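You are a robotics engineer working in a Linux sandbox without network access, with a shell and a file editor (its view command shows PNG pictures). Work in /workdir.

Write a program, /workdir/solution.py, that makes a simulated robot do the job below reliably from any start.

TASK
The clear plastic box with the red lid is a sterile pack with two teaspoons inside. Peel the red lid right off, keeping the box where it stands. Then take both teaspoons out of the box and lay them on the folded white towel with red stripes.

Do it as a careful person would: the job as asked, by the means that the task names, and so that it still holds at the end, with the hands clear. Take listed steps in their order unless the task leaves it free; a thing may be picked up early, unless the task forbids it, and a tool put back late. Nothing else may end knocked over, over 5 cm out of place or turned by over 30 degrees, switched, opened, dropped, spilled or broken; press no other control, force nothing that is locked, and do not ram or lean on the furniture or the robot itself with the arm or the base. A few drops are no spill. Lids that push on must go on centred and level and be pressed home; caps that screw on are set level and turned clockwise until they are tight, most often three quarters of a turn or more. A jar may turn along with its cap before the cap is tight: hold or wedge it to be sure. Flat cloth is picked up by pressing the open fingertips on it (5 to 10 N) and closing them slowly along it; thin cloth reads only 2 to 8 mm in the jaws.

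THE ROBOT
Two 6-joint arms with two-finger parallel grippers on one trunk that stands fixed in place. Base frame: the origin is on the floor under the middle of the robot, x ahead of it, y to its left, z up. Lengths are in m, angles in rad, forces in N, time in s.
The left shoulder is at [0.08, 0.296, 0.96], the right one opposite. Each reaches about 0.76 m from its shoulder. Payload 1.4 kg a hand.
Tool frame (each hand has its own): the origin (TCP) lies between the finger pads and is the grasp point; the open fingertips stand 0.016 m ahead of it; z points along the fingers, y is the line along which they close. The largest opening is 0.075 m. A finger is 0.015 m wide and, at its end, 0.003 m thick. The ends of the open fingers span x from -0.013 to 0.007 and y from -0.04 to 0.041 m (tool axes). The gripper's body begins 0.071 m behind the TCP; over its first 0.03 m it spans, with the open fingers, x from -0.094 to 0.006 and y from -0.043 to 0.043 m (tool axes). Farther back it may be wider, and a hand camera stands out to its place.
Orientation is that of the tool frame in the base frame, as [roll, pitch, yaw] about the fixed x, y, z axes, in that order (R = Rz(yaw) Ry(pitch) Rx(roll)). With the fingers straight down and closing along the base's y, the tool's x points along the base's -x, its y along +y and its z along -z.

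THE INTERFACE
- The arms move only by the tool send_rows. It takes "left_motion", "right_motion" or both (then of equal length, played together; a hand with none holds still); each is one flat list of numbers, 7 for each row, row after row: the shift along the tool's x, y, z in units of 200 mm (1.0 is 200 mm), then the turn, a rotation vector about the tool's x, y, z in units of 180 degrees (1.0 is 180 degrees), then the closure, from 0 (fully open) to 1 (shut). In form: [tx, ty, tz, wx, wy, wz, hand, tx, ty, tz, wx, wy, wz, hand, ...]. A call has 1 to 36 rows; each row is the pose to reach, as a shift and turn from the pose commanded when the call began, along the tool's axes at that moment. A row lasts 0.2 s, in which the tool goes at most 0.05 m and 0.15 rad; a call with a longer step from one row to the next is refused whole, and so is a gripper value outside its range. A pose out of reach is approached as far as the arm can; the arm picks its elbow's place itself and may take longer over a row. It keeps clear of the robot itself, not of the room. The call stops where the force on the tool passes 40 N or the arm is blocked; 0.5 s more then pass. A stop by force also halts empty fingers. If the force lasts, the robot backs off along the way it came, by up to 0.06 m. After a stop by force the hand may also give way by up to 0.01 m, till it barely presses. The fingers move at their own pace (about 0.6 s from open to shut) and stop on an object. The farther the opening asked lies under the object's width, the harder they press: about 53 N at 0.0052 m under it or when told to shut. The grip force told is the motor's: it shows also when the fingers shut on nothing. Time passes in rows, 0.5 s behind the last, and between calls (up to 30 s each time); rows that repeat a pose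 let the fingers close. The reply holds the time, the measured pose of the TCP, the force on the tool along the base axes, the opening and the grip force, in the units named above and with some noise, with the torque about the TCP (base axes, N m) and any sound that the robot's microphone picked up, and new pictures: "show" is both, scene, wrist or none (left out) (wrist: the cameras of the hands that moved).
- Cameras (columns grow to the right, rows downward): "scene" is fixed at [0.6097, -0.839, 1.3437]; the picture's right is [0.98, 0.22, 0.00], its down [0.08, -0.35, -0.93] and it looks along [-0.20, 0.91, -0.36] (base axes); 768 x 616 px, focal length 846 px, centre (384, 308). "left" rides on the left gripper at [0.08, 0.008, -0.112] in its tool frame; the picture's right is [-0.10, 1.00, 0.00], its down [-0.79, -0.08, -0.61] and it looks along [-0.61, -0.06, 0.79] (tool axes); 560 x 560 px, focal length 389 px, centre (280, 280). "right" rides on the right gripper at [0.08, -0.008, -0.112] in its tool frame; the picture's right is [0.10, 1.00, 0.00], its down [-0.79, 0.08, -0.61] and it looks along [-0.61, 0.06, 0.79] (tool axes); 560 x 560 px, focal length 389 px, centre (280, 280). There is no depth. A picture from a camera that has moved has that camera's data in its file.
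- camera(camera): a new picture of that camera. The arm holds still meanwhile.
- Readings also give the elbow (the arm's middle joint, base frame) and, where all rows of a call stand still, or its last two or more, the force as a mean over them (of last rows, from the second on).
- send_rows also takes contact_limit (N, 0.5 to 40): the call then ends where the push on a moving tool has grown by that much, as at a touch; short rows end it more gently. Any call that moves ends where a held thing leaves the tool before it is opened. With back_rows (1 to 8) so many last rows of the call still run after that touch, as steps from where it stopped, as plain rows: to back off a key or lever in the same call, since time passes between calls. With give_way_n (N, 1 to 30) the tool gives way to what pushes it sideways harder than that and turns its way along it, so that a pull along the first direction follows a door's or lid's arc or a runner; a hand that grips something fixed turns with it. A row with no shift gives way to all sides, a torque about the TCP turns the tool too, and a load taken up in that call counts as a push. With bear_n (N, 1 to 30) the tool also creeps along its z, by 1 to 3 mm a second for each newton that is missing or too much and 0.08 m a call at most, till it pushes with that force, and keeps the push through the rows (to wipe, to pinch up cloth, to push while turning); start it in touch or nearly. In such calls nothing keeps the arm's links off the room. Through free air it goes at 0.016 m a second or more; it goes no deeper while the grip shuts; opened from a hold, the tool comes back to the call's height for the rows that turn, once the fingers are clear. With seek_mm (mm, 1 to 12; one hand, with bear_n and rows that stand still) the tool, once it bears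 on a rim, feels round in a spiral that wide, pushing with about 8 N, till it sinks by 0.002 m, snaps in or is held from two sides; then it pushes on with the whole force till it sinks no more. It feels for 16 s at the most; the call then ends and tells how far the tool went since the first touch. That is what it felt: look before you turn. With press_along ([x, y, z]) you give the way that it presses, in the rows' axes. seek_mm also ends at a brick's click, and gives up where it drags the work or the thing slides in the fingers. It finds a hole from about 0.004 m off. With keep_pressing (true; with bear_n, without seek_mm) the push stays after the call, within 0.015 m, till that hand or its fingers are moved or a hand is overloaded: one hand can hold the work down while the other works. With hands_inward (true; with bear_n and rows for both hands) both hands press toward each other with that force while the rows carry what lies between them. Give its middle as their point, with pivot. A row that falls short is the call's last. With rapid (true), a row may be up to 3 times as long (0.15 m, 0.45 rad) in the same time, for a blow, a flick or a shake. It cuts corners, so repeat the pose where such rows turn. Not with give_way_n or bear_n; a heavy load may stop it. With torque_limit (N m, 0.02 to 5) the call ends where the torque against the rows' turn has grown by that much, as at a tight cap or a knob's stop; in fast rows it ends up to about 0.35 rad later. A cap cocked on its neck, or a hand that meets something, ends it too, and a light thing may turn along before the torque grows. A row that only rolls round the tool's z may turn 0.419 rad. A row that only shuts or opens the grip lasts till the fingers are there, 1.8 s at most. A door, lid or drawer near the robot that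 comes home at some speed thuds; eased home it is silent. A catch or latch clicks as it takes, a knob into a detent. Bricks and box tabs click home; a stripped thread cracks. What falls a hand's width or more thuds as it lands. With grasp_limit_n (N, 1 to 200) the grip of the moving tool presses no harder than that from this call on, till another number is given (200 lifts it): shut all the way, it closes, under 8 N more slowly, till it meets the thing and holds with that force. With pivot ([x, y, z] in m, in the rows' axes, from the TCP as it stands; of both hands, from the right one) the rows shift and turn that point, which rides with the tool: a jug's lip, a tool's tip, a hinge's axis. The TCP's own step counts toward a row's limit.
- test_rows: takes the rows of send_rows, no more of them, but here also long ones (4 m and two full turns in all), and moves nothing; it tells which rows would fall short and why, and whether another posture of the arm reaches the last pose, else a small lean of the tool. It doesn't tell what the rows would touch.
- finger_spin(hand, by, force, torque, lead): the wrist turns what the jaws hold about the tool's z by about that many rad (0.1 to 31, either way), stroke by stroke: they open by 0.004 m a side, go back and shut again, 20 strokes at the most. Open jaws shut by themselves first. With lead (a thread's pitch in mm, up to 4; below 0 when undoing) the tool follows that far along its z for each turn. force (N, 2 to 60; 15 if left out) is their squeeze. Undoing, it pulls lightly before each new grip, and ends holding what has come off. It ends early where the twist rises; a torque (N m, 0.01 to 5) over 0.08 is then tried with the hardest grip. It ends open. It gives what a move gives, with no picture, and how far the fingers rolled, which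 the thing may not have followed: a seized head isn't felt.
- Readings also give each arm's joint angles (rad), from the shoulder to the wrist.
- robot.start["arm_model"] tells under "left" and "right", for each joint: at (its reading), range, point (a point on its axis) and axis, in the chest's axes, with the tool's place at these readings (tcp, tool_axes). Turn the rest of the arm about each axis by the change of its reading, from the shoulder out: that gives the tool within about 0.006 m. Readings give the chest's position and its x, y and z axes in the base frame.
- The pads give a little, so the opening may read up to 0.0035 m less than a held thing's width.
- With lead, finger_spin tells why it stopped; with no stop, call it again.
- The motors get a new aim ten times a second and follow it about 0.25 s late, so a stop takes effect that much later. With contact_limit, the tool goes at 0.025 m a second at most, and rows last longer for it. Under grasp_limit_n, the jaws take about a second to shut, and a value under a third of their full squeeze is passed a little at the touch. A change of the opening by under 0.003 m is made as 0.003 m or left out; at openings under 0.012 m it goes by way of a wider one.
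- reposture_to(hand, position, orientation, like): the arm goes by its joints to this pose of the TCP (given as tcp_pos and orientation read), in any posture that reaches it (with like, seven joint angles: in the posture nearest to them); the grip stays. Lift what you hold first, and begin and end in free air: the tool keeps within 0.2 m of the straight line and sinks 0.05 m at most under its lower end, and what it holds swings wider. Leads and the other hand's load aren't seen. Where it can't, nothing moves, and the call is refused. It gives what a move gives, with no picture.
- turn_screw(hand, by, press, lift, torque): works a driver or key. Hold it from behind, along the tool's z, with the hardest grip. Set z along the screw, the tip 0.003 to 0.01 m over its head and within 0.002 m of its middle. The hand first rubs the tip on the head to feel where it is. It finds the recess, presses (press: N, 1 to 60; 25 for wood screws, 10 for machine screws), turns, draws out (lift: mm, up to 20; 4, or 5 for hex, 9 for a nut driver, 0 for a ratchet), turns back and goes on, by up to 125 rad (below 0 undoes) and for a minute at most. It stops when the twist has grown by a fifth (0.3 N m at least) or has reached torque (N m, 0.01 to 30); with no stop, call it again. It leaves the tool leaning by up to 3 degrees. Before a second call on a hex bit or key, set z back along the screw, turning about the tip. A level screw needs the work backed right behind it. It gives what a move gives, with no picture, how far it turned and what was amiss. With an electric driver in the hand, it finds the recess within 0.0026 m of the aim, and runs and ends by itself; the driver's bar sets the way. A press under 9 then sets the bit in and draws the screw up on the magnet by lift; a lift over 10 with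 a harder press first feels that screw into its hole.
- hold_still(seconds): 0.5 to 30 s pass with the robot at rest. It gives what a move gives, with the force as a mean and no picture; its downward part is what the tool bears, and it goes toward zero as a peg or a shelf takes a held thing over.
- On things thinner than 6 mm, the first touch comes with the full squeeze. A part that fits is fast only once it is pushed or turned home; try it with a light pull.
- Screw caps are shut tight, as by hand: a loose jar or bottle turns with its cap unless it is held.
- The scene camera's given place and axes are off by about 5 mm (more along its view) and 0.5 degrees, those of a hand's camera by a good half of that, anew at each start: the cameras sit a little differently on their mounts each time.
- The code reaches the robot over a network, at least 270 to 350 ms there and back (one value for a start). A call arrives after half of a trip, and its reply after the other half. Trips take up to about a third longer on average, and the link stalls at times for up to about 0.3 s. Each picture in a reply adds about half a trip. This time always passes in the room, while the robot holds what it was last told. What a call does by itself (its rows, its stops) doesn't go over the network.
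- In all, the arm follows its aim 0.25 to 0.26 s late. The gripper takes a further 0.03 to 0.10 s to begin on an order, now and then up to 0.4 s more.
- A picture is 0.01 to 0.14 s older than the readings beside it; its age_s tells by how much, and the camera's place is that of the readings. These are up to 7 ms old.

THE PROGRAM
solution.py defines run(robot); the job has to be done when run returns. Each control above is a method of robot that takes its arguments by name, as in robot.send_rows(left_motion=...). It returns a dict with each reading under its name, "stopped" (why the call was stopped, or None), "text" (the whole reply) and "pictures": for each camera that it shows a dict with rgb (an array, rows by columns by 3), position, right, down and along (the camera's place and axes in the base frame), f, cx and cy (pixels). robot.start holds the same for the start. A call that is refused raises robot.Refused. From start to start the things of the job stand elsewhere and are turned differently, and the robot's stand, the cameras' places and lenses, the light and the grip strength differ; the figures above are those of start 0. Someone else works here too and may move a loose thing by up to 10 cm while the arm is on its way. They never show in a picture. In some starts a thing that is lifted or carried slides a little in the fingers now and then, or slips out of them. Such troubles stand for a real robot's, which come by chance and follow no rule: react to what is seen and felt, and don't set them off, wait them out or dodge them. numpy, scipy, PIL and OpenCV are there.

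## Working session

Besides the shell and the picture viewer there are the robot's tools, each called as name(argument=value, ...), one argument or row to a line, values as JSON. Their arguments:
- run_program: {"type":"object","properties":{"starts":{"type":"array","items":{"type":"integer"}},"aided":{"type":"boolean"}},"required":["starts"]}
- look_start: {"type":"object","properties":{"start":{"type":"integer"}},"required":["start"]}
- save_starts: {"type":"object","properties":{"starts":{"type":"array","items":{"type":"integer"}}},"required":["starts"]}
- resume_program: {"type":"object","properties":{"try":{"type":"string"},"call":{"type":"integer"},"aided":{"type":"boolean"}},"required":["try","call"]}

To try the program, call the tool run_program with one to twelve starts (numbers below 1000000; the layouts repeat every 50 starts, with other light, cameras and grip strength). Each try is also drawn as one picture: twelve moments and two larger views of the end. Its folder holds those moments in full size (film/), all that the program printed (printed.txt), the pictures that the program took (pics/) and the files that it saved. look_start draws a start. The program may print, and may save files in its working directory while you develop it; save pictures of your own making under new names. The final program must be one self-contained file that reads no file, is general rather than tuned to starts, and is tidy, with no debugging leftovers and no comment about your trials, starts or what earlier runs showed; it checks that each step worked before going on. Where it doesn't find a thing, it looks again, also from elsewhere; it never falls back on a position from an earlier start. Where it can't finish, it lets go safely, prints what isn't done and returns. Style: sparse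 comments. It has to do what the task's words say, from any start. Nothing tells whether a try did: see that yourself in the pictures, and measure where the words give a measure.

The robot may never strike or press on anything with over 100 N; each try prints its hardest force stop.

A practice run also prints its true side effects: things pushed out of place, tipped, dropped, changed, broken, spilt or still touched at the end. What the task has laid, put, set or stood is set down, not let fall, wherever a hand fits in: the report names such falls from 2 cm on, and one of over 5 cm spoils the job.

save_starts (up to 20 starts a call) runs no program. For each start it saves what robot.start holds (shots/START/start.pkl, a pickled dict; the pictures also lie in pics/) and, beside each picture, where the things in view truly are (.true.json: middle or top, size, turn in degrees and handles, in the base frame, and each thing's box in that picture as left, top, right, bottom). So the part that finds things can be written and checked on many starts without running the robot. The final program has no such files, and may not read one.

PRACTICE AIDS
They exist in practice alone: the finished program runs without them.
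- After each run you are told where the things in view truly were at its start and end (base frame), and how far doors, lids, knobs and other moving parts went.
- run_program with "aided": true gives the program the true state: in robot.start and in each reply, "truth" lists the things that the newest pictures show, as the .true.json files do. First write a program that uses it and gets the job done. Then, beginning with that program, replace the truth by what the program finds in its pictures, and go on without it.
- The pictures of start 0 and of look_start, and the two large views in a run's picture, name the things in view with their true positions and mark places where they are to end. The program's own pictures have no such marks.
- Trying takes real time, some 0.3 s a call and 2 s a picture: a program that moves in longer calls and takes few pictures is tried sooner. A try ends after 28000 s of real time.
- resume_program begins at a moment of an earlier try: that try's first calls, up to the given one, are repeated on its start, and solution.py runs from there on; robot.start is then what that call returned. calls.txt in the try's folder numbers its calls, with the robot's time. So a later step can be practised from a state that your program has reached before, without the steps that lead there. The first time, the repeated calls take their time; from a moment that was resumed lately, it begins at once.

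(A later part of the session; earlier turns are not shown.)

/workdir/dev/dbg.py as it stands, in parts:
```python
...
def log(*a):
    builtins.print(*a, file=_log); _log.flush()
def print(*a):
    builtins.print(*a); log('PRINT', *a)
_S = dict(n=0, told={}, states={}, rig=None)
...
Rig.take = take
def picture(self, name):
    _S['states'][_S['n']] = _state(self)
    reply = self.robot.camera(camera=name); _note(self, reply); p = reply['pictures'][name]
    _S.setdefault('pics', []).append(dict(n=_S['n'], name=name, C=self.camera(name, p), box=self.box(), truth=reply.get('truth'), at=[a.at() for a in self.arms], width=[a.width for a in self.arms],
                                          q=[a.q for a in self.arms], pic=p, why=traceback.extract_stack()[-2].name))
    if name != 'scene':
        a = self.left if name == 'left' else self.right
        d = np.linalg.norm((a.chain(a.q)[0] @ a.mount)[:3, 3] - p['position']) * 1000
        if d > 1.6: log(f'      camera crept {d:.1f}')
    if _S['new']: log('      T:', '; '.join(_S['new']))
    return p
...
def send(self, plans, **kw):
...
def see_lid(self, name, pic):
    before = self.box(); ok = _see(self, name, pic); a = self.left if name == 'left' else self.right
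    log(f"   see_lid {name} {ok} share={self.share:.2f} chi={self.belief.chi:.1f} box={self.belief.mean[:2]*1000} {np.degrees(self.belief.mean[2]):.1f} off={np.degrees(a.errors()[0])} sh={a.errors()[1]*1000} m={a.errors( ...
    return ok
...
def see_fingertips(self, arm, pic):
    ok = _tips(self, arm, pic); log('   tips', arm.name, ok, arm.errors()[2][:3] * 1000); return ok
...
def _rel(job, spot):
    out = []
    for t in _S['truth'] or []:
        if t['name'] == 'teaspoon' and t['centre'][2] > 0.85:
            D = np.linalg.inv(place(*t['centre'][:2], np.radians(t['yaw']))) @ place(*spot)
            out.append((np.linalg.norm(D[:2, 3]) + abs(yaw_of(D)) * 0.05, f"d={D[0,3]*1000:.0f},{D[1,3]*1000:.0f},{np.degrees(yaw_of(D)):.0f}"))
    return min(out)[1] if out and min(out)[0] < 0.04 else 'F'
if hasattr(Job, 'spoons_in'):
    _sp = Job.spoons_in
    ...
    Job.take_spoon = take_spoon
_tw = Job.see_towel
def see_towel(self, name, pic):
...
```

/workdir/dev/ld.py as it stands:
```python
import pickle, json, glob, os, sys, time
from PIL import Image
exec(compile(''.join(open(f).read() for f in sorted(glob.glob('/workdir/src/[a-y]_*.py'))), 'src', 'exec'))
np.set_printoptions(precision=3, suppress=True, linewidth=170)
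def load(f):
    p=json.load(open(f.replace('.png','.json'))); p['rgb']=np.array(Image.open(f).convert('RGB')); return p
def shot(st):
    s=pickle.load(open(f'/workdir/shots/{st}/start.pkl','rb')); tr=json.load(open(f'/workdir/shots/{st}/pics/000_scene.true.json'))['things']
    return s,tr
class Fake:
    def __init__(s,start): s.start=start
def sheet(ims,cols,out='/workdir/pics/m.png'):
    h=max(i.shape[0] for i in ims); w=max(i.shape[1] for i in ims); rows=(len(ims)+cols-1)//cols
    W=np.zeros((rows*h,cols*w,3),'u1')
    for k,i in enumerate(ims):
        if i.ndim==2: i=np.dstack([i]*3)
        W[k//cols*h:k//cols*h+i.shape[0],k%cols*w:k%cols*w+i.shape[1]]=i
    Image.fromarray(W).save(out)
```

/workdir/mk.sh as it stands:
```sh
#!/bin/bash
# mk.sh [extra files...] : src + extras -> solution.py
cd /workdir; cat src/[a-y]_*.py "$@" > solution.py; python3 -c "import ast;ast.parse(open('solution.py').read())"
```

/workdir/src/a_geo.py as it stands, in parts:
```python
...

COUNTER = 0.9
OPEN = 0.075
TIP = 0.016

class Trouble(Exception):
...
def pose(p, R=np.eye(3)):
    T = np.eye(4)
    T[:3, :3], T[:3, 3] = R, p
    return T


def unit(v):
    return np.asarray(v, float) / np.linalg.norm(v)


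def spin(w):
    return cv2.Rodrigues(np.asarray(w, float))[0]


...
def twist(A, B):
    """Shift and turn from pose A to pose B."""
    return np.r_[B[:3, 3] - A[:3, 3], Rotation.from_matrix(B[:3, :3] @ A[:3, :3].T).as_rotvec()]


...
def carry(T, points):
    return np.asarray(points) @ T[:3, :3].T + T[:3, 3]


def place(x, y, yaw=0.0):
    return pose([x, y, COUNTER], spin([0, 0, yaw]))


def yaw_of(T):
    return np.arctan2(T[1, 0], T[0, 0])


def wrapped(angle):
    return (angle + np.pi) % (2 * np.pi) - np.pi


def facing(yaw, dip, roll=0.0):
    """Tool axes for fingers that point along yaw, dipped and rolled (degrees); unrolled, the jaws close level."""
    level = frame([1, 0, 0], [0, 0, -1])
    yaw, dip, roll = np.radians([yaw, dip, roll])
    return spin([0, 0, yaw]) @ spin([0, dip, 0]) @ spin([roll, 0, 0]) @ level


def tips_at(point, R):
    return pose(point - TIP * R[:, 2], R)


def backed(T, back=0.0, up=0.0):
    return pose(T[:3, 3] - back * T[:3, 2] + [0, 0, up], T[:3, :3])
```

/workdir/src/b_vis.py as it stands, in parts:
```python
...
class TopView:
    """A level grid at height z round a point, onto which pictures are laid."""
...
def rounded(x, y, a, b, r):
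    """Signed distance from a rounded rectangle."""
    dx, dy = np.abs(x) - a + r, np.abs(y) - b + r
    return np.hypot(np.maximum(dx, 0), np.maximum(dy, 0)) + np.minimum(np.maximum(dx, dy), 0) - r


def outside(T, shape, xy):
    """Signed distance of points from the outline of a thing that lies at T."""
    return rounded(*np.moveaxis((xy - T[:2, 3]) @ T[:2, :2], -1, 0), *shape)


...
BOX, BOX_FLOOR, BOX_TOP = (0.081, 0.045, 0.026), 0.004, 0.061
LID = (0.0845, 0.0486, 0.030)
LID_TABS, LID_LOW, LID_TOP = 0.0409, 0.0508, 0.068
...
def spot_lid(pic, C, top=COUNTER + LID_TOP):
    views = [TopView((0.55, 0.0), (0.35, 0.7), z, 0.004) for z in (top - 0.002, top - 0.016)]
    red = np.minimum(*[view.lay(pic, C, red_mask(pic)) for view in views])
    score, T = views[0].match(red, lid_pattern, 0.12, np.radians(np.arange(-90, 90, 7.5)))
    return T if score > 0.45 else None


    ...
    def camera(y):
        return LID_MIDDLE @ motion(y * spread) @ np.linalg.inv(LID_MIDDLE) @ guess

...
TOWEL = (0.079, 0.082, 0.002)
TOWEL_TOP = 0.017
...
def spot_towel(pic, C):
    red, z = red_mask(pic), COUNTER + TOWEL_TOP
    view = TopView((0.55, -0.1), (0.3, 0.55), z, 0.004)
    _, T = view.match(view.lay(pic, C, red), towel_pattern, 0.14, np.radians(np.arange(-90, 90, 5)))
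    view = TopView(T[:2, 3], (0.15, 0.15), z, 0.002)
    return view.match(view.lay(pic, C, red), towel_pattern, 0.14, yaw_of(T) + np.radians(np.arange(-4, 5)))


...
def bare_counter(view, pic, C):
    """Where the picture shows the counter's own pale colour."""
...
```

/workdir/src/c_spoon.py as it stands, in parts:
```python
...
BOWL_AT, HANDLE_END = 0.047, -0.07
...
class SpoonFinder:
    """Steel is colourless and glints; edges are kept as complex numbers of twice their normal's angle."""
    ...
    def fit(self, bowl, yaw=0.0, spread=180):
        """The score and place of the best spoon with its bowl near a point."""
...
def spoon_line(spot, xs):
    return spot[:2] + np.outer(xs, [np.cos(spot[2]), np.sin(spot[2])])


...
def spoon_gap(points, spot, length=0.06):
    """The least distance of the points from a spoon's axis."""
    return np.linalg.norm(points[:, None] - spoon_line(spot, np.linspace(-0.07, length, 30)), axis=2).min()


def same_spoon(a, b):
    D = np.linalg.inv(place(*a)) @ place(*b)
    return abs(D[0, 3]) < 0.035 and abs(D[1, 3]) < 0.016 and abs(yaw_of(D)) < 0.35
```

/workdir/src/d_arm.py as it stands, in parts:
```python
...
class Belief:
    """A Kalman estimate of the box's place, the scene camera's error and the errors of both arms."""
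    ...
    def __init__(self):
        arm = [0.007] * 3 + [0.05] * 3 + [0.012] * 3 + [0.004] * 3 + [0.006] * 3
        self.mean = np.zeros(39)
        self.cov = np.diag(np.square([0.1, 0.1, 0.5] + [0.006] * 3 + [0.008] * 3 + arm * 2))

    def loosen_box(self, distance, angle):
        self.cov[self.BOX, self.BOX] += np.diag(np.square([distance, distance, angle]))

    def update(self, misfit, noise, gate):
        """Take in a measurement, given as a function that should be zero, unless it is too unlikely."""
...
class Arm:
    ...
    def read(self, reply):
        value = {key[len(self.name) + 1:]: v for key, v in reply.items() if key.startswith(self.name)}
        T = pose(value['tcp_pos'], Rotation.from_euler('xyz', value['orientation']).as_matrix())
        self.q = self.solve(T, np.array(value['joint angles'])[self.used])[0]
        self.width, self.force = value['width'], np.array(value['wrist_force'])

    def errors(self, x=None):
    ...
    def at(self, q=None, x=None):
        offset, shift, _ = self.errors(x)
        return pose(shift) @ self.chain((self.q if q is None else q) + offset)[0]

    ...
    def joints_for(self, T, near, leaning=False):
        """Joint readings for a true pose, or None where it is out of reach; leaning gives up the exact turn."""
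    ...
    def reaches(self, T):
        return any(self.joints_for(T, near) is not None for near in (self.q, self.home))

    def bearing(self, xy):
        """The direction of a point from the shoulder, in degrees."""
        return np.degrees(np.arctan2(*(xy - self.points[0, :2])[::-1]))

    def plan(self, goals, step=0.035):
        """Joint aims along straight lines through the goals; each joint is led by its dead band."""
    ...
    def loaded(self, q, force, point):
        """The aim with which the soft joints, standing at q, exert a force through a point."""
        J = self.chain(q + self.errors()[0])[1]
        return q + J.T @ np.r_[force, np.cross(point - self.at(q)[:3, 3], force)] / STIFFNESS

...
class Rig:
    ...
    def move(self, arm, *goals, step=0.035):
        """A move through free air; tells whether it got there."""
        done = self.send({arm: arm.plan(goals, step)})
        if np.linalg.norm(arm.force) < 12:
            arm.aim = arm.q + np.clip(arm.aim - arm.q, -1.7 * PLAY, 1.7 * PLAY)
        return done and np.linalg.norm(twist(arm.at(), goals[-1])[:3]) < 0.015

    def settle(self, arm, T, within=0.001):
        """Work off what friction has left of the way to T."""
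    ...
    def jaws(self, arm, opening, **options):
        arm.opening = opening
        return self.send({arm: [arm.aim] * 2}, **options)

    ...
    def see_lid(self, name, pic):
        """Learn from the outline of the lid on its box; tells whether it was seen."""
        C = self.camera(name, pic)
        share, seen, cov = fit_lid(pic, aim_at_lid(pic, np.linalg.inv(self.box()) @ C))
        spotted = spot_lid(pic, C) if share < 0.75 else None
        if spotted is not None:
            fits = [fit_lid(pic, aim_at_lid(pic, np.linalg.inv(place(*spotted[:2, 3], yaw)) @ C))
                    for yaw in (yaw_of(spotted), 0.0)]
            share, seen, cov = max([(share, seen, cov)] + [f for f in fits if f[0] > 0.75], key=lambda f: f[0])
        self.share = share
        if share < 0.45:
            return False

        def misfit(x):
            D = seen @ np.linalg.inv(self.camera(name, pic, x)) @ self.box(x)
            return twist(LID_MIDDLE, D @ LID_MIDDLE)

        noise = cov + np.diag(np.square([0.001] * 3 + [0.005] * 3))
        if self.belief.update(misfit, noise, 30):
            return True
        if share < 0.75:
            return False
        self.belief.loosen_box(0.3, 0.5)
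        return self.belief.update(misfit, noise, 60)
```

```bash
cd /workdir && mkdir -p old && cp -r src old/src_036 && python3 - <<'E'
import re
p='src/d_arm.py'; s=open(p).read()
s=s.replace("""        self.mean = np.zeros(39)
""","""        self.mean = np.r_[WORKPLACE, np.zeros(37)]
""")
s=s.replace("np.square([0.1, 0.1, 0.5] +","np.square([0.3, 0.3, 0.5] +")
s=s.replace("""        self.width, self.force = value['width'], np.array(value['wrist_force'])
""","""        self.width, self.grip, self.force = value['width'], value['grasp_force'], np.array(value['wrist_force'])
""")
s=s.replace("""    def picture(self, name):""","""    def open_hand(self, arm):
        \"\"\"Jaws that hold something nearly as wide as they open ignore the order till they have squeezed it.\"\"\"
        self.jaws(arm, OPEN)
        for opening in (0.069, 0.066, 0.06):
            if arm.grip < 3 or arm.width < 0.07:
                break
            self.jaws(arm, opening, grasp_limit_n=200)
            self.jaws(arm, OPEN)

    def picture(self, name):""")
s=s.replace('''"""Learn from the outline of the lid on its box; tells whether it was seen."""''','''"""Learn from the outline of the lid on its box; tells whether it was seen about where it was expected."""''')
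s=s.replace("""        if share < 0.75:
            return False
        self.belief.loosen_box(0.3, 0.5)
        return self.belief.update(misfit, noise, 60)""","""        if share > 0.75:
            self.belief.loosen_box(0.3, 0.5)
            self.belief.update(misfit, noise, 60)
        return False""")
open(p,'w').write(s)
p='src/a_geo.py'; s=open(p).read()
s=s.replace("COUNTER = 0.9\n","COUNTER = 0.9\nWORKPLACE = (0.55, 0.0)\n")
open(p,'w').write(s)
p='src/b_vis.py'; s=open(p).read()
s=s.replace("TopView((0.55, 0.0), (0.35, 0.7), z, 0.004)","TopView(WORKPLACE, (0.35, 0.7), z, 0.004)")
s=s.replace("TopView((0.55, -0.1), (0.3, 0.55), z, 0.004)","TopView(WORKPLACE, (0.3, 0.65), z, 0.004)")
open(p,'w').write(s)
E
cat > src/e_job.py <<'E'


# The job

NECK = 0.006
HAND = np.array([(x, side * y, z) for side in (1, -1) for x, y, z in (
    (0.007, 0.013, 0.016), (0.005, 0.022, -0.015), (0.0, 0.036, -0.05), (0.006, 0.043, -0.075), (0.05, 0.02, -0.085),
    (0.1, 0.022, -0.1), (0.1, 0.022, -0.13))])


class Job(Rig):
    def __init__(self, robot):
        super().__init__(robot)
        self.towel, self.lid, self.laid, self.lost_at = None, None, [], None
        self.ground = TopView(WORKPLACE, (0.3, 0.7), COUNTER, 0.005)
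        self.bare = np.zeros(self.ground.xy.shape[:2], bool)

    # Looking

    def first_reachable(self, arm, poses):
        for T in poses:
            if arm.reaches(T):
                return T
        raise Trouble(f'the {arm.name} arm cannot reach')

    def park(self, arm):
        T = pose((0.33, arm.side * 0.38, 1.07), facing(-arm.side * 30, 60))
        if np.linalg.norm(twist(arm.at(), T)[:3]) > 0.05:
            self.move(arm, backed(arm.at(), up=max(1.04 - arm.at()[2, 3], 0)), T)

    def look_from(self, arm, base, point, yaw, dip, roll=0.0):
        poses = (base @ pose(point, facing(yaw, dip - less, roll)) for less in range(0, 30, 4))
        self.move(arm, self.first_reachable(arm, poses))
        return self.picture(arm.name)

    def look_at(self, arm, xy, turn=0):
        """A picture with this point of the counter above the fingertips, from as steep as the arm can."""
        ray = arm.mount[:3, :3] @ unit([0, -0.4, 1])
        views = (pose([*xy, COUNTER], facing(arm.bearing(xy) + turn, dip)) @ pose(-0.3 * ray - arm.mount[:3, 3])
                 for dip in range(72, 36, -4))
        view = self.first_reachable(arm, views)
        self.park(self.arms[arm is self.left])
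        self.move(arm, backed(arm.at(), up=max(1.0 - arm.at()[2, 3], 0)), view)
        return self.picture(arm.name)

    def views(self, points, skip=0):
        """Pictures of the points, one after the other: with the nearer hand first, then from other sides."""
        angles = [(0, 0), (0, 20), (1, 0), (0, -20), (1, 20)]
        for (other, turn), xy in product(angles[skip:] + angles[:skip], points):
            arm = self.arms[other ^ int(xy[1] < 0)]
            try:
                pic = self.look_at(arm, xy, turn)
            except Trouble:
                continue
            yield arm.name, pic, xy

    def see_towel(self, name, pic):
        """Spoons that lie on the towel move with it."""
        score, towel = spot_towel(pic, self.camera(name, pic))
        self.score = score
        if score < 0.3:
            return False
        if self.laid:
            turn = wrapped(2 * (yaw_of(towel) - yaw_of(self.towel))) / 2
            shift = place(*towel[:2, 3], turn) @ np.linalg.inv(place(*self.towel[:2, 3]))
            self.laid = [np.r_[(shift @ place(*spot))[:2, 3], spot[2] + turn] for spot in self.laid]
        self.towel = towel
        return True

    def find_box(self):
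        if any(self.see_lid('scene', self.picture('scene')) for _ in range(2)):
            return
        points = [self.box()[:2, 3] + [0, side] for side in (0, 0.2, -0.2)]
        if not any(self.see_lid(name, pic) or self.see_lid(name, pic) for name, pic, _ in self.views(points)):
            raise Trouble('the box with the red lid is not to be seen')

    def survey(self):
        """Finds the fingertips, the box, the towel and the bare counter on the right."""
        left, right = self.arms
        seen = self.see_lid('scene', self.robot.start['pictures']['scene'])
        y = self.box()[1, 3]
        self.send({arm: arm.plan([backed(arm.at(), up=0.06), pose(arm.at()[:3, 3] + [0, 0, 0.13], facing(0, 74)),
                                  pose((0.35, y + side, z), facing(0, 68))])
                   for arm, side, z in ((left, 0.19, 1.04), (right, -0.3, 1.08))})
        for arm in self.arms:
            point = arm.at()[:3, 3]
            any(self.see_fingertips(arm, self.look_from(arm, np.eye(4), point, yaw, 68)) for yaw in (0, 20, -20))
        if not seen:
            self.find_box()
        self.see_lid('right', self.look_from(right, self.box(), (-0.12, -0.12, 0.16), 42, 48))
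        for side in (-0.45, -0.25):
            pic = self.look_from(right, pose(self.box()[:3, 3]), (-0.13, side, 0.19), 0, 66)
            self.bare |= bare_counter(self.ground, pic, self.camera('right', pic))
        if not self.see_towel('right', pic):
            points = [self.box()[:2, 3] + [0, side] for side in (-0.3, -0.15, -0.5, 0.25)]
            if not any(self.see_towel(name, pic) for name, pic, _ in self.views(points)):
                raise Trouble('the striped towel is not to be seen')

    # The lid

    def hold_pose(self, dip, depth, up=0.0):
        """The box is wider than the jaws, so they take its near end aslant: by one long wall and the far bevel."""
        ahead = facing(-20, 0)[:, 2]
        return self.box() @ tips_at([-0.049, 0.0055, 0.005 + up] + depth * ahead, facing(-20, dip))

    def reach_box(self):
        """Both hands come to the box, watching it; tells whether it stayed where it was."""
        left, right = self.arms
        for arm, *view in ((right, (-0.12, -0.12, 0.16), 42, 48), (right, (-0.07, -0.13, 0.12), 75, 25, 90),
                           (right, (-0.055, -0.11, 0.085), 80, 15, 90), (left, (-0.13, 0.03, 0.15), -15, 55),
                           (left, (-0.12, 0.035, 0.115), -20, 25)):
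            if not self.see_lid(arm.name, self.look_from(arm, self.box(), *view)):
                return False
        self.dip = next((dip for dip in range(4, 20) if all(left.reaches(self.hold_pose(dip, d)) for d in (-0.01, 0))), 20)
        return (self.move(left, self.hold_pose(self.dip + 6, -0.045, 0.04))
                and self.move(left, self.hold_pose(self.dip + 4, -0.035, 0.008), step=0.012)
                and self.see_lid('right', self.picture('right'))
                and self.move(left, self.hold_pose(self.dip, -0.01, 0.001), step=0.006)
                and self.move(left, self.hold_pose(self.dip, -0.002), step=0.003))

    def pinch_lid(self):
        """One finger on top of the lid, the other under its skirt."""
        right = self.right
        grip = tips_at([-0.045, -0.043, 0.058], facing(80, 15, 90))
        right.opening = 0.045
        if not (self.see_lid('right', self.picture('right'))
                and self.move(right, self.box() @ backed(grip, 0.03, 0.002))
                and self.see_lid('right', self.picture('right'))
                and self.move(right, self.box() @ grip, step=0.006)):
            return False
        self.settle(right, self.box() @ grip, 0.002)
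        self.jaws(right, 0.0, grasp_limit_n=200)
        self.lid_in_hand = np.linalg.inv(right.at()) @ self.box() @ pose([0, 0, LID_LOW])
        return 0.012 < right.width < 0.021

    def hold_box(self):
        """Close gently: a hard grip alone would squeeze the box out of the jaws."""
        left, depth = self.left, -0.002
        for _ in range(4):
            self.jaws(left, 0.062, grasp_limit_n=6)
            if left.width > 0.0665:
                return True
            depth += min((0.0695 - left.width) / 0.8, 0.006)
            self.jaws(left, OPEN)
            self.move(left, self.hold_pose(self.dip, depth), step=0.003)
        return False

    def pop_lid(self):
        """The right hand draws the box into the left one's jaws, which then can grip harder, and pulls the lid up."""
        left, right = self.arms
        axes, point = self.box()[:3, :3], carry(self.box(), [-0.06, -0.028, 0.008])
        hold, pinch, rest = left.q, right.q, {arm: arm.aim for arm in self.arms}

        def load(draw, pull):
            force = axes @ [-draw, 0, pull]
            aims = {right: right.loaded(pinch, force, point), left: left.loaded(hold, -force, point)}
            if np.abs(aims[left] - hold).max() > 0.18:
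                del aims[left]
            return self.send({arm: list(np.linspace(arm.aim, aim, 3)[1:]) for arm, aim in aims.items()})

        if load(3, 0) and load(7, 0):
            self.jaws(left, left.width - 0.007, grasp_limit_n=20)
            for pull in range(2, 12):
                self.pull = pull
                risen = right.at()[2, 3] - right.at(pinch)[2, 3]
                if self.popped or risen > 0.018 or left.width < left.opening + 0.002 or not load(7, pull):
                    break
        self.send({arm: list(np.linspace(arm.aim, aim, 4)[1:]) for arm, aim in rest.items()})
        self.open_hand(left)
        return self.popped

    def free_lid(self):
        """The lower fingertip lies under the box's rim; with the lid's far side up first, the box rolls off it."""
        left, right = self.arms
        T, axes = right.at(), self.box()[:3, :3]

        def way(tilt, out, up):
            R = spin(axes[:, 0] * np.radians(tilt)) @ T[:3, :3]
            return tips_at(carry(T, [0, 0, TIP]) + axes @ [0, -out, up], R)

        self.move(right, way(6, 0, 0), way(12, 0, 0), step=0.003)
        self.move(right, way(19.5, 0.0075, 0.03), step=0.002)
        self.move(right, way(10, 0.008, 0.04), step=0.006)
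        self.jaws(left, 0.061, grasp_limit_n=6)
        box_stands = left.width > 0.063
        self.open_hand(left)
        if not box_stands:
            self.move(right, way(6, 0, 0.01), T, step=0.004)
            self.popped = False
        return box_stands and right.width > 0.008

    def lid_spot(self):
        """The nearest patch of bare counter on which the right hand can lay the lid."""
        right, xy = self.right, self.ground.xy
        free = self.bare.copy()
        for T, shape, margin in ((self.towel, TOWEL, 0.012), (self.box(), LID, 0.05)):
            free &= outside(T, shape, xy) > margin
        room = cv2.distanceTransform(free.astype(np.uint8), cv2.DIST_L2, 5) * self.ground.cell
        n = int(0.135 / self.ground.cell)
        X, Y = np.meshgrid(*[np.arange(-n, n + 1) * self.ground.cell] * 2)
        options = []
        for yaw in np.radians(np.arange(-110, 1, 10)):
            x, y = np.cos(yaw) * X + np.sin(yaw) * Y, np.cos(yaw) * Y - np.sin(yaw) * X
            shape = (rounded(x, y, *LID) < 0) | (rounded(x + 0.028, y + 0.075, 0.04, 0.035, 0.01) < 0)
            gap = cv2.erode(room, shape.astype(np.uint8), borderValue=0)[::2, ::2]
            for p, g in zip(xy[::2, ::2][gap > 0.005], gap[gap > 0.005]):
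                options.append((np.linalg.norm(p - self.box()[:2, 3]) - 10 * min(g, 0.03), *p, yaw))
        for _, x, y, yaw in sorted(options)[:1500:3]:
            spot = place(x, y, yaw)
            if all(right.joints_for(T, right.q) is not None for T in self.lid_way(spot)):
                return spot
        raise Trouble('there is no free place for the lid')

    def lid_way(self, spot):
        """Poses of the hand: over the spot, with the lid's far edge down, with the fingers down, and drawn out."""
        level = spot @ np.linalg.inv(self.lid_in_hand)
        tips, ahead = carry(level, [0, 0, TIP]), unit(level[:3, 2] * [1, 1, 0])
        R = spin(np.cross([0, 0, 1], ahead) * np.radians(14)) @ level[:3, :3]
        return [backed(level, up=0.055)] + [tips_at(tips + [0, 0, up] - back * ahead, R)
                                            for up, back in ((0.022, 0), (0.005, 0), (0.009, 0.016), (0.07, 0.035))]

    def lay_lid(self):
        """Returns where the lid has left the hand."""
        right = self.right
        over, edge, down, out, clear = self.lid_way(self.lid_spot())
        aside = pose(self.box()[:3, 1] * -0.085) @ right.at()
        self.move(right, aside, over, step=0.025)
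        if right.width < 0.008:
            return (right.at() @ self.lid_in_hand)[:2, 3]
        self.move(right, edge, step=0.008)
        self.jaws(right, 0.0, grasp_limit_n=5)
        self.move(right, down, step=0.004)
        self.jaws(right, 0.026, grasp_limit_n=200)
        self.move(right, out, step=0.006)
        self.move(right, clear)
        return (over @ self.lid_in_hand)[:2, 3]

    def withdraw(self, arm):
        self.open_hand(arm)
        self.move(arm, backed(arm.at(), 0.035, 0.008), step=0.008)
        self.park(arm)

    def lid_lies_aside(self, xy):
        for name, pic, _ in self.views([xy]):
            self.lid = spot_lid(pic, self.camera(name, pic), COUNTER + LID_TOP - LID_TABS)
            if self.lid is not None:
                return outside(self.box(), BOX, self.lid[:2, 3]) > 0.03
        return False

    def remove_lid(self):
        for attempt in range(6):
            off = self.reach_box() and self.pinch_lid() and self.hold_box() and (self.pop_lid() or attempt > 1) \
                and self.free_lid()
            xy = self.lay_lid() if off else self.box()[:2, 3]
            for arm in self.arms[::-1]:
                self.withdraw(arm)
            if self.popped | off and self.lid_lies_aside(xy):
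                return
            self.find_box()
        raise Trouble('the lid does not come off')
E
cat > src/f_spoons.py <<'E'

    # The spoons

    def floor(self, xy):
        z = np.full(len(xy), COUNTER)
        for T, shape, height in ((self.box(), BOX, BOX_FLOOR), (self.towel, TOWEL, TOWEL_TOP),
                                 (self.lid, LID, LID_TOP - LID_TABS)):
            z[outside(T, shape, xy) < 0] = COUNTER + height
        return z

    def finder(self, name, pic):
        return SpoonFinder(pic, self.camera(name, pic), self.floor)

    def is_boxed(self, spot):
        D = np.linalg.inv(self.box()) @ place(*spot)
        return abs(D[0, 3]) < 0.025 and abs(D[1, 3]) < 0.03 and abs(D[1, 0]) < 0.25

    def loose_spoon(self, skip):
        """The place of a spoon that is not yet laid on the towel; a faint one counts where one is expected."""
        box, towel = self.box()[:2, 3], self.towel[:2, 3]
        points = [box] if self.lost_at is None else [self.lost_at, box, (box + towel) / 2, towel]
        for trust in (1, 0.5):
            for name, pic, xy in self.views(points, skip):
                options = []
                self.found = self.finder(name, pic).search(xy, 0.16)
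                for score, spot in self.found:
                    fell_here = self.lost_at is not None and np.linalg.norm(spot[:2] - self.lost_at) < 0.09
                    score += 0.15 if self.is_boxed(spot) else 0.08 if fell_here else 0
                    if score > 0.42 + 0.08 * trust and not any(same_spoon(spot, other) for other in self.laid):
                        options.append((score, *spot))
                if options:
                    return np.array(max(options)[1:])
            points = [box + [0, side] for side in (0.1, -0.1)] + [box - [0.07, 0], towel, towel - [0, 0.12]]
        raise Trouble('a teaspoon is not to be seen')

    def hand_room(self, T):
        """How far the low parts of the hand and its camera stay from the box."""
        points = carry(T, HAND)
        above = points[:, 2] - COUNTER - BOX_TOP
        return np.maximum(outside(self.box(), BOX, points[:, :2]), above).min()

    def grip_pose(self, spot, flip, dip, lean=0.0):
        """The hand astride a spoon's neck, with its fingertips on the floor."""
        z = self.floor(spoon_line(spot, [NECK]))[0] - COUNTER + 0.0055
        return place(*spot) @ tips_at([NECK, 0, z], spin([np.radians(lean), 0, 0]) @ facing(flip, dip))

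    def choose_grip(self, spot):
        """The hand that takes a spoon best, from which end, and how it dips and leans."""
        box, options = self.box(), []
        inside = outside(box, BOX, spot[:2]) < 0
        aside = np.cross(place(*spot)[:3, 0], np.r_[spot[:2] - box[:2, 3], 0])[2]
        for arm, flip, dip, lean in product(self.arms, (0, 180), range(54, 36, -4),
                                            [np.clip(600 * aside, -12, 12)] if inside else [0, -12, 12]):
            T = self.grip_pose(spot, flip, dip, lean)
            room = 0.01 if inside else min(self.hand_room(T), 0.01)
            options.append((dip + 10 * arm.side + 3000 * room - abs(lean) / 2, T, arm, flip, dip, lean))
        for _, T, *choice in sorted(options, key=lambda option: -option[0]):
            if choice[0].reaches(T):
                return choice
        raise Trouble('a teaspoon lies out of reach')

    def take_spoon(self, spot):
        """Returns the hand that holds the spoon and how, or None."""
        arm, flip, dip, lean = self.choose_grip(spot)
        self.park(self.arms[arm is self.left])
        arm.opening = 0.018
        T = self.grip_pose(spot, flip, dip, lean)
        over = COUNTER + BOX_TOP + 0.04 - T[2, 3]
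        self.move(arm, backed(arm.at(), up=max(1.0 - arm.at()[2, 3], 0)),
                  backed(pose(-0.065 * unit(T[:3, 2] * [1, 1, 0])) @ T, up=over + 0.01))
        finder = self.finder(arm.name, self.picture(arm.name))
        score, seen = max((finder.fit(spoon_line(spot, [BOWL_AT + more])[0], spot[2], 12) for more in (0, -0.02, 0.02)),
                          key=lambda fit: fit[0])
        self.refit = score, seen - spot
        if score < 0.3:
            return None
        if outside(self.box(), BOX, spot[:2]) < 0:
            self.belief.mean[:2] += seen[:2] - spot[:2]
        if self.lost_at is None and not self.is_boxed(seen):
            self.belief.mean[Belief.BOX] = seen
            return None
        T = self.grip_pose(seen, flip, dip, lean)
        self.move(arm, backed(T, up=over), backed(T, up=0.03), step=0.015)
        self.move(arm, T, step=0.006)
        self.jaws(arm, 0.0, grasp_limit_n=20)
        if 0.001 < arm.width < 0.012:
            return arm, flip, dip
        self.jaws(arm, max(arm.width + 0.006, 0.018))
        self.move(arm, backed(T, up=over), step=0.012)
        return None

    def choose_bed(self, arm, flip, steepest):
        """The place on the towel for the spoon in this hand, and the hand's pose there."""
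        middle, options = self.towel[:2, 3], []
        for turn, side in product(range(-70, 71, 10), (-0.019, 0.019, -0.036, 0.036)):
            yaw = np.radians(arm.bearing(middle) + turn + flip)
            spot = np.r_[middle + side * np.array([-np.sin(yaw), np.cos(yaw)]), yaw]
            line = spoon_line(spot, np.linspace(-0.07, 0.07, 15))
            gap = min([spoon_gap(line, other) for other in self.laid] + [outside(self.lid, LID, line).min() + 0.02, 0.034])
            room = min(self.hand_room(self.grip_pose(spot, flip, steepest - 8)), 0.01)
            overhang = max(outside(self.towel, TOWEL, line).max(), -0.008)
            options.append((3 * gap + 2 * room - overhang - abs(turn) / 4000 - abs(side + 0.002) / 4, spot))
        for _, spot in sorted(options, key=lambda option: -option[0]):
            for dip in range(steepest, 26, -2):
                if arm.reaches(self.grip_pose(spot, flip, dip)):
                    return spot, self.grip_pose(spot, flip, dip)
        raise Trouble('the towel is out of reach')

    def carry_spoon(self, arm, *goals, step):
        """Tells whether the spoon is still in the hand."""
        self.move(arm, *goals, step=step)
        if arm.width < 0.001:
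            self.lost_at = arm.at()[:2, 3]
        return arm.width >= 0.001

    def lay_spoon(self, arm, flip, dip):
        """Carries the spoon low to the towel and sets it down; tells whether it stayed in the hand till then."""
        box, start = self.box(), arm.at()
        _, T = self.choose_bed(arm, flip, dip)
        low = backed(pose(-0.045 * unit(T[:3, 2] * [1, 1, 0])) @ T, up=0.042)
        way = [backed(start, up=max(low[2, 3] - start[2, 3], 0.02))]
        room = min(self.hand_room(pose((low - start)[:3, 3] * [k, k, 0]) @ way[0]) for k in np.linspace(0, 1, 9))
        if room < 0.005 or outside(box, BOX, start[:2, 3]) < 0:
            way = [backed(start, up=COUNTER + BOX_TOP + 0.036 - start[2, 3])]
            aside = (low - start)[:3, 3] @ box[:3, 1]
            way.append(pose(box[:3, 1] * np.clip(aside, -0.085, 0.085)) @ way[0])
        if not (self.carry_spoon(arm, way[0], step=0.01) and self.carry_spoon(arm, *way[1:], low, step=0.025)):
            return False
        self.see_towel(arm.name, self.picture(arm.name))
        spot, T = self.choose_bed(arm, flip, dip)
        if not (self.carry_spoon(arm, backed(T, up=0.025), step=0.015) and self.carry_spoon(arm, T, step=0.005)):
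            return False
        self.jaws(arm, 0.018)
        self.move(arm, backed(T, 0.01, 0.025), step=0.01)
        self.laid.append(spot)
        return True

    def check_towel(self):
        """Keep as laid those spoons that are seen where they were put, with both ends on the towel."""
        count, seen = len(self.laid), []
        for name, pic, _ in self.views([self.towel[:2, 3]]):
            self.see_towel(name, pic)
            self.found = self.finder(name, pic).search(self.towel[:2, 3], 0.12)
            spots = [spot for score, spot in self.found if score > 0.35
                     and outside(self.towel, TOWEL, spoon_line(spot, [-0.055, BOWL_AT])).max() < 0]
            for k, laid in enumerate(self.laid):
                match = next((i for i, spot in enumerate(spots) if same_spoon(spot, laid)), None)
                if match is not None:
                    self.laid[k] = spots.pop(match)
                    seen.append(k)
            if len(set(seen)) == count:
                return
        self.laid, self.lost_at = [self.laid[k] for k in set(seen)], self.towel[:2, 3]

    def move_spoons(self):
        misses = 0
        for _ in range(10):
            held = self.take_spoon(self.loose_spoon(misses % 5))
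            misses = 0 if held else misses + 1
            if held and self.lay_spoon(*held):
                self.check_towel()
            if len(self.laid) == 2:
                return
        raise Trouble('the teaspoons keep getting away')

    def finish(self):
        """Sets down what a hand still holds and takes both hands away."""
        for arm in self.arms[::-1]:
            if arm.opening == 0 and arm.width > 0.001:
                self.send({arm: arm.plan([backed(arm.at(), up=COUNTER + 0.012 - arm.at()[2, 3])], 0.005)}, contact_limit=10)
            if arm.at()[2, 3] < 1.0:
                self.withdraw(arm)
            self.park(arm)
E
cat > src/g_run.py <<'E'


def run(robot):
    job = Job(robot)
    try:
        job.survey()
        job.remove_lid()
        job.move_spoons()
    except (Trouble, robot.Refused) as trouble:
        undone = ['the lid is not off'] * (job.lid is None) + [f'{2 - len(job.laid)} of 2 teaspoons are not on the towel']
        print(f'Not done: {" and ".join(undone)} ({trouble}).')
    try:
        job.finish()
    except (Trouble, robot.Refused) as trouble:
        print(f'Not done: the hands may not be clear ({trouble}).')
E
python3 - <<'E'
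p='/workdir/dev/dbg.py'; s=open(p).read()
a=s.index("if hasattr(Job, 'spoons_in'):"); b=s.index("_tw = Job.see_towel")
s=s[:a]+'''_sp = SpoonFinder.search
def search(self, xy, half):
    r = _sp(self, xy, half); job = _S['rig']
    _S['pics'][-1].update(xy=xy, half=half, towel=job.towel, lid=job.lid)
    log('   spoons', _S['pics'][-1]['name'], '|'.join(f' {s:.2f} {p[:2]*1000} {np.degrees(wrapped(p[2])):.0f} {_rel(job, p)} ' for s, p in r[:3])); return r
SpoonFinder.search = search
_tk = Job.take_spoon
def take_spoon(self, spot):
    r = _tk(self, spot); log('   take', r and (r[0].name, *r[1:]), f'refit {self.refit[0]:.2f}', self.refit[1] * [1000, 1000, 57], _rel(self, spot + self.refit[1])); return r
Job.take_spoon = take_spoon
def _logged(name):
    f = getattr(Job, name)
    def g(self, *a, **k):
        r = f(self, *a, **k); log('   step', name, r, *([self.lid[:2, 3] * 1000, round(np.degrees(yaw_of(self.lid)))] if name == 'lid_lies_aside' and self.lid is not None else [])); return r
    setattr(Job, name, g)
for _n in ('reach_box', 'pinch_lid', 'hold_box', 'pop_lid', 'free_lid', 'lid_lies_aside', 'lay_spoon', 'find_box'): _logged(_n)
'''+s[b:]
open(p,'w').write(s)
E
./mk.sh dev/dbg.py && cat > dev/r2.py <<'E'
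exec(open('/workdir/dev/ld.py').read())
out=[]
for st in range(30):
    s,tr=shot(st); job=Job(Fake(s))
    b=[t for t in tr if t['name']=='food box'][0]
    ok=job.see_lid('scene', s['pictures']['scene'])
    out.append(f"{st}:{int(ok)} {job.share:.2f} {np.round((job.belief.mean[:2]-b['centre'][:2])*1000).astype(int)} {np.degrees(job.belief.mean[2]):.0f}")
print(' | '.join(out))
E
python3 dev/r2.py
```

```text
0:1 0.95 [ 8 -4] -0 | 1:1 1.00 [5 4] -0 | 2:1 0.97 [-4 -2] 1 | 3:1 0.96 [-3  1] 0 | 4:1 0.97 [-6 -1] -0 | 5:1 1.00 [ 7 -9] 0 | 6:1 0.96 [6 0] -0 | 7:1 0.99 [  0 -10] 1 | 8:1 0.99 [8 3] 0 | 9:1 0.97 [-1  3] -0 | 10:1 0.97 [-6  6] -1 | 11:1 0.94 [  5 -12] 0 | 12:1 0.98 [-10  -3] 0 | 13:1 0.95 [5 9] -0 | 14:1 0.98 [2 5] 0 | 15:1 1.00 [-1 -2] 0 | 16:1 0.99 [-2 -1] 0 | 17:1 0.95 [7 4] -1 | 18:1 0.95 [ 3 10] 0 | 19:1 0.95 [11  4] -0 | 20:1 0.97 [ 1 -2] 0 | 21:1 1.00 [-1 -3] 1 | 22:1 0.96 [ 7 -7] -0 | 23:1 0.95 [ 0 -9] 1 | 24:1 0.98 [1 3] -0 | 25:1 0.99 [ 6 -5] 1 | 26:1 0.90 [ 5 -4] 0 | 27:1 1.00 [3 5] -0 | 28:1 0.96 [-2  0] 0 | 29:1 0.98 [5 5] -0
```

run_program(
  starts=[50,51,53,67,77,72],
  aided=true,
)

```text
start 50: the program ran to its end; ended at 208 s after 107 calls; force stops 0; side effects: none; picture: runs/038_start50/film.png
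truly, at the start (base frame, m): food box middle [0.5, 0.08, 0.93], turned 0.0 degrees; teaspoon middle [0.5, 0.092, 0.912], turned 1.0 degrees; folded tea towel middle [0.527, -0.12, 0.908], turned 149.0 degrees; teaspoon middle [0.5, 0.068, 0.911], turned 1.0 degrees; lid middle [0.5, 0.08, 0.959], turned 0.0 degrees; cutlery drawer middle [0.573, 0.356, 0.726], slid to 0.0 (shut 0.0, open 0.42); mug middle [0.67, 0.265, 0.947], turned -150.0 degrees; mug middle [0.68, 0.14, 0.947], turned 160.0 degrees; crockery cupboard door middle [0.377, -0.232, 0.475], turned to 0.0 degrees (shut 0.0, open 100.0)
truly, at the end (base frame, m): food box middle [0.503, 0.076, 0.93], turned -1.0 degrees; teaspoon middle [0.51, -0.128, 0.924], turned -39.0 degrees; folded tea towel middle [0.526, -0.119, 0.908], turned 149.0 degrees; teaspoon middle [0.531, -0.08, 0.924], turned -33.0 degrees; lid middle [0.507, -0.365, 0.918], turned -116.0 degrees; mug middle [0.67, 0.265, 0.947], turned -150.0 degrees; cutlery drawer middle [0.573, 0.356, 0.726], slid to 0.0 (shut 0.0, open 0.42); side plate middle [0.72, 0.435, 0.91], turned -90.0 degrees
truly, parts that move: cutlery drawer slides from 0 (shut) to 420 (open) mm: 0 at the start, 0 to 0 on the way, 0 at the end; crockery cupboard door turns from 0 (shut) to 100 (open) degrees: 0 at the start, 0 to 0 on the way, 0 at the end; kettle switch turns from 0 (shut) to 14 (open) degrees: 0 at the start, 0 to 0 on the way, 0 at the end

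start 51: the program ran to its end; ended at 210 s after 105 calls; force stops 0; side effects: none; picture: runs/038_start51/film.png
truly, at the start (base frame, m): food box middle [0.55, 0.13, 0.93], turned 0.0 degrees; teaspoon middle [0.55, 0.142, 0.912], turned 1.0 degrees; folded tea towel middle [0.49, -0.191, 0.908], turned -176.0 degrees; teaspoon middle [0.55, 0.118, 0.911], turned 1.0 degrees; lid middle [0.55, 0.13, 0.959], turned 0.0 degrees; cutlery drawer middle [0.623, 0.406, 0.726], slid to 0.0 (shut 0.0, open 0.42); crockery cupboard door middle [0.427, -0.182, 0.475], turned to 0.0 degrees (shut 0.0, open 100.0)
truly, at the end (base frame, m): food box middle [0.558, 0.12, 0.93], turned -3.0 degrees; teaspoon middle [0.457, -0.185, 0.924], turned -48.0 degrees; folded tea towel middle [0.485, -0.193, 0.908], turned -174.0 degrees; teaspoon middle [0.498, -0.151, 0.923], turned -50.0 degrees
truly, parts that move: cutlery drawer slides from 0 (shut) to 420 (open) mm: 0 at the start, 0 to 0 on the way, 0 at the end; crockery cupboard door turns from 0 (shut) to 100 (open) degrees: 0 at the start, 0 to 0 on the way, 0 at the end; kettle switch turns from 0 (shut) to 14 (open) degrees: 0 at the start, 0 to 0 on the way, 0 at the end

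start 53: the program ran to its end; ended at 198 s after 106 calls; force stops 0; side effects: none; picture: runs/038_start53/film.png
truly, at the start (base frame, m): food box middle [0.55, 0.13, 0.93], turned 0.0 degrees; teaspoon middle [0.55, 0.142, 0.912], turned 1.0 degrees; folded tea towel middle [0.472, -0.194, 0.908], turned -26.0 degrees; teaspoon middle [0.55, 0.118, 0.911], turned 1.0 degrees; lid middle [0.55, 0.13, 0.959], turned 0.0 degrees; cutlery drawer middle [0.623, 0.406, 0.726], slid to 0.0 (shut 0.0, open 0.42); turner middle [0.67, 0.233, 0.718], turned 0.0 degrees; cutlery tray middle [0.64, 0.49, 0.733], turned -90.0 degrees; wooden spoon middle [0.67, 0.295, 0.716], turned 0.0 degrees; mug middle [0.72, 0.315, 0.947], turned -150.0 degrees; crockery cupboard door middle [0.427, -0.182, 0.475], turned to 0.0 degrees (shut 0.0, open 100.0)
truly, at the end (base frame, m): food box middle [0.549, 0.131, 0.93], turned -3.0 degrees; teaspoon middle [0.453, -0.195, 0.924], turned -43.0 degrees; folded tea towel middle [0.474, -0.195, 0.908], turned -26.0 degrees; teaspoon middle [0.502, -0.167, 0.924], turned -52.0 degrees; mug middle [0.72, 0.315, 0.947], turned -150.0 degrees
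truly, parts that move: cutlery drawer slides from 0 (shut) to 420 (open) mm: 0 at the start, 0 to 0 on the way, 0 at the end; crockery cupboard door turns from 0 (shut) to 100 (open) degrees: 0 at the start, 0 to 0 on the way, 0 at the end; kettle switch turns from 0 (shut) to 14 (open) degrees: 0 at the start, 0 to 0 on the way, 0 at the end

start 67: the program ran to its end; ended at 198 s after 100 calls; force stops 0; side effects: none; picture: runs/038_start67/film.png
truly, at the start (base frame, m): food box middle [0.55, 0.13, 0.93], turned 0.0 degrees; teaspoon middle [0.55, 0.142, 0.912], turned 1.0 degrees; folded tea towel middle [0.497, -0.218, 0.908], turned -103.0 degrees; teaspoon middle [0.55, 0.118, 0.911], turned 1.0 degrees; lid middle [0.55, 0.13, 0.959], turned 0.0 degrees; cutlery drawer middle [0.623, 0.406, 0.726], slid to 0.0 (shut 0.0, open 0.42); turner middle [0.67, 0.233, 0.718], turned 0.0 degrees; cutlery tray middle [0.64, 0.49, 0.733], turned -90.0 degrees; mug middle [0.72, 0.315, 0.947], turned -150.0 degrees; crockery cupboard door middle [0.427, -0.182, 0.475], turned to 0.0 degrees (shut 0.0, open 100.0)
truly, at the end (base frame, m): food box middle [0.553, 0.131, 0.93], turned 4.0 degrees; teaspoon middle [0.474, -0.229, 0.924], turned -49.0 degrees; folded tea towel middle [0.499, -0.221, 0.908], turned -103.0 degrees; teaspoon middle [0.508, -0.211, 0.924], turned -51.0 degrees; mug middle [0.72, 0.315, 0.947], turned -150.0 degrees; cutlery drawer middle [0.623, 0.406, 0.726], slid to 0.0 (shut 0.0, open 0.42)
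truly, parts that move: cutlery drawer slides from 0 (shut) to 420 (open) mm: 0 at the start, 0 to 0 on the way, 0 at the end; crockery cupboard door turns from 0 (shut) to 100 (open) degrees: 0 at the start, 0 to 0 on the way, 0 at the end

start 77: the program ran to its end; ended at 197 s after 100 calls; force stops 0; side effects: none; picture: runs/038_start77/film.png
truly, at the start (base frame, m): food box middle [0.55, 0.08, 0.93], turned 0.0 degrees; teaspoon middle [0.55, 0.092, 0.912], turned 1.0 degrees; folded tea towel middle [0.579, -0.14, 0.908], turned 124.0 degrees; teaspoon middle [0.55, 0.068, 0.911], turned 1.0 degrees; lid middle [0.55, 0.08, 0.959], turned 0.0 degrees; cutlery drawer middle [0.623, 0.356, 0.726], slid to 0.0 (shut 0.0, open 0.42); mug middle [0.72, 0.265, 0.947], turned -150.0 degrees; crockery cupboard door middle [0.427, -0.232, 0.475], turned to 0.0 degrees (shut 0.0, open 100.0)
truly, at the end (base frame, m): food box middle [0.549, 0.082, 0.93], turned 1.0 degrees; teaspoon middle [0.551, -0.151, 0.924], turned -41.0 degrees; folded tea towel middle [0.58, -0.141, 0.908], turned 124.0 degrees; teaspoon middle [0.581, -0.128, 0.924], turned -42.0 degrees; lid middle [0.568, -0.382, 0.918], turned -100.0 degrees; mug middle [0.72, 0.265, 0.947], turned -150.0 degrees; cutlery drawer middle [0.623, 0.356, 0.726], slid to 0.0 (shut 0.0, open 0.42)
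truly, parts that move: cutlery drawer slides from 0 (shut) to 420 (open) mm: 0 at the start, 0 to 0 on the way, 0 at the end; crockery cupboard door turns from 0 (shut) to 100 (open) degrees: 0 at the start, 0 to 0 on the way, 0 at the end; kettle switch turns from 0 (shut) to 14 (open) degrees: 0 at the start, 0 to 0 on the way, 0 at the end

start 72: the program ran to its end; ended at 442 s after 218 calls; force stops 34, the hardest at 40 N; side effects: none; picture: runs/038_start72/film.png
truly, at the start (base frame, m): food box middle [0.55, 0.13, 0.93], turned 0.0 degrees; teaspoon middle [0.55, 0.142, 0.912], turned 1.0 degrees; folded tea towel middle [0.617, -0.077, 0.908], turned 148.0 degrees; teaspoon middle [0.55, 0.118, 0.911], turned 1.0 degrees; lid middle [0.55, 0.13, 0.959], turned 0.0 degrees; cutlery drawer middle [0.623, 0.406, 0.726], slid to 0.0 (shut 0.0, open 0.42); mug middle [0.72, 0.315, 0.947], turned -150.0 degrees; crockery cupboard door middle [0.427, -0.182, 0.475], turned to 0.0 degrees (shut 0.0, open 100.0)
truly, at the end (base frame, m): food box middle [0.558, 0.13, 0.93], turned 1.0 degrees; teaspoon middle [0.607, -0.09, 0.923], turned -31.0 degrees; folded tea towel middle [0.646, -0.095, 0.908], turned 146.0 degrees; teaspoon middle [0.62, -0.071, 0.922], turned -28.0 degrees; lid middle [0.571, -0.311, 0.918], turned -120.0 degrees; mug middle [0.72, 0.315, 0.947], turned -150.0 degrees; cutlery drawer middle [0.623, 0.406, 0.726], slid to 0.0 (shut 0.0, open 0.42)
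truly, parts that move: cutlery drawer slides from 0 (shut) to 420 (open) mm: 0 at the start, 0 to 0 on the way, 0 at the end; crockery cupboard door turns from 0 (shut) to 100 (open) degrees: 0 at the start, 0 to 0 on the way, 0 at the end; kettle switch turns from 0 (shut) to 14 (open) degrees: 0 at the start, 0 to 0 on the way, 0 at the end
Not done: 2 of 2 teaspoons are not on the towel (the teaspoons keep getting away).
```

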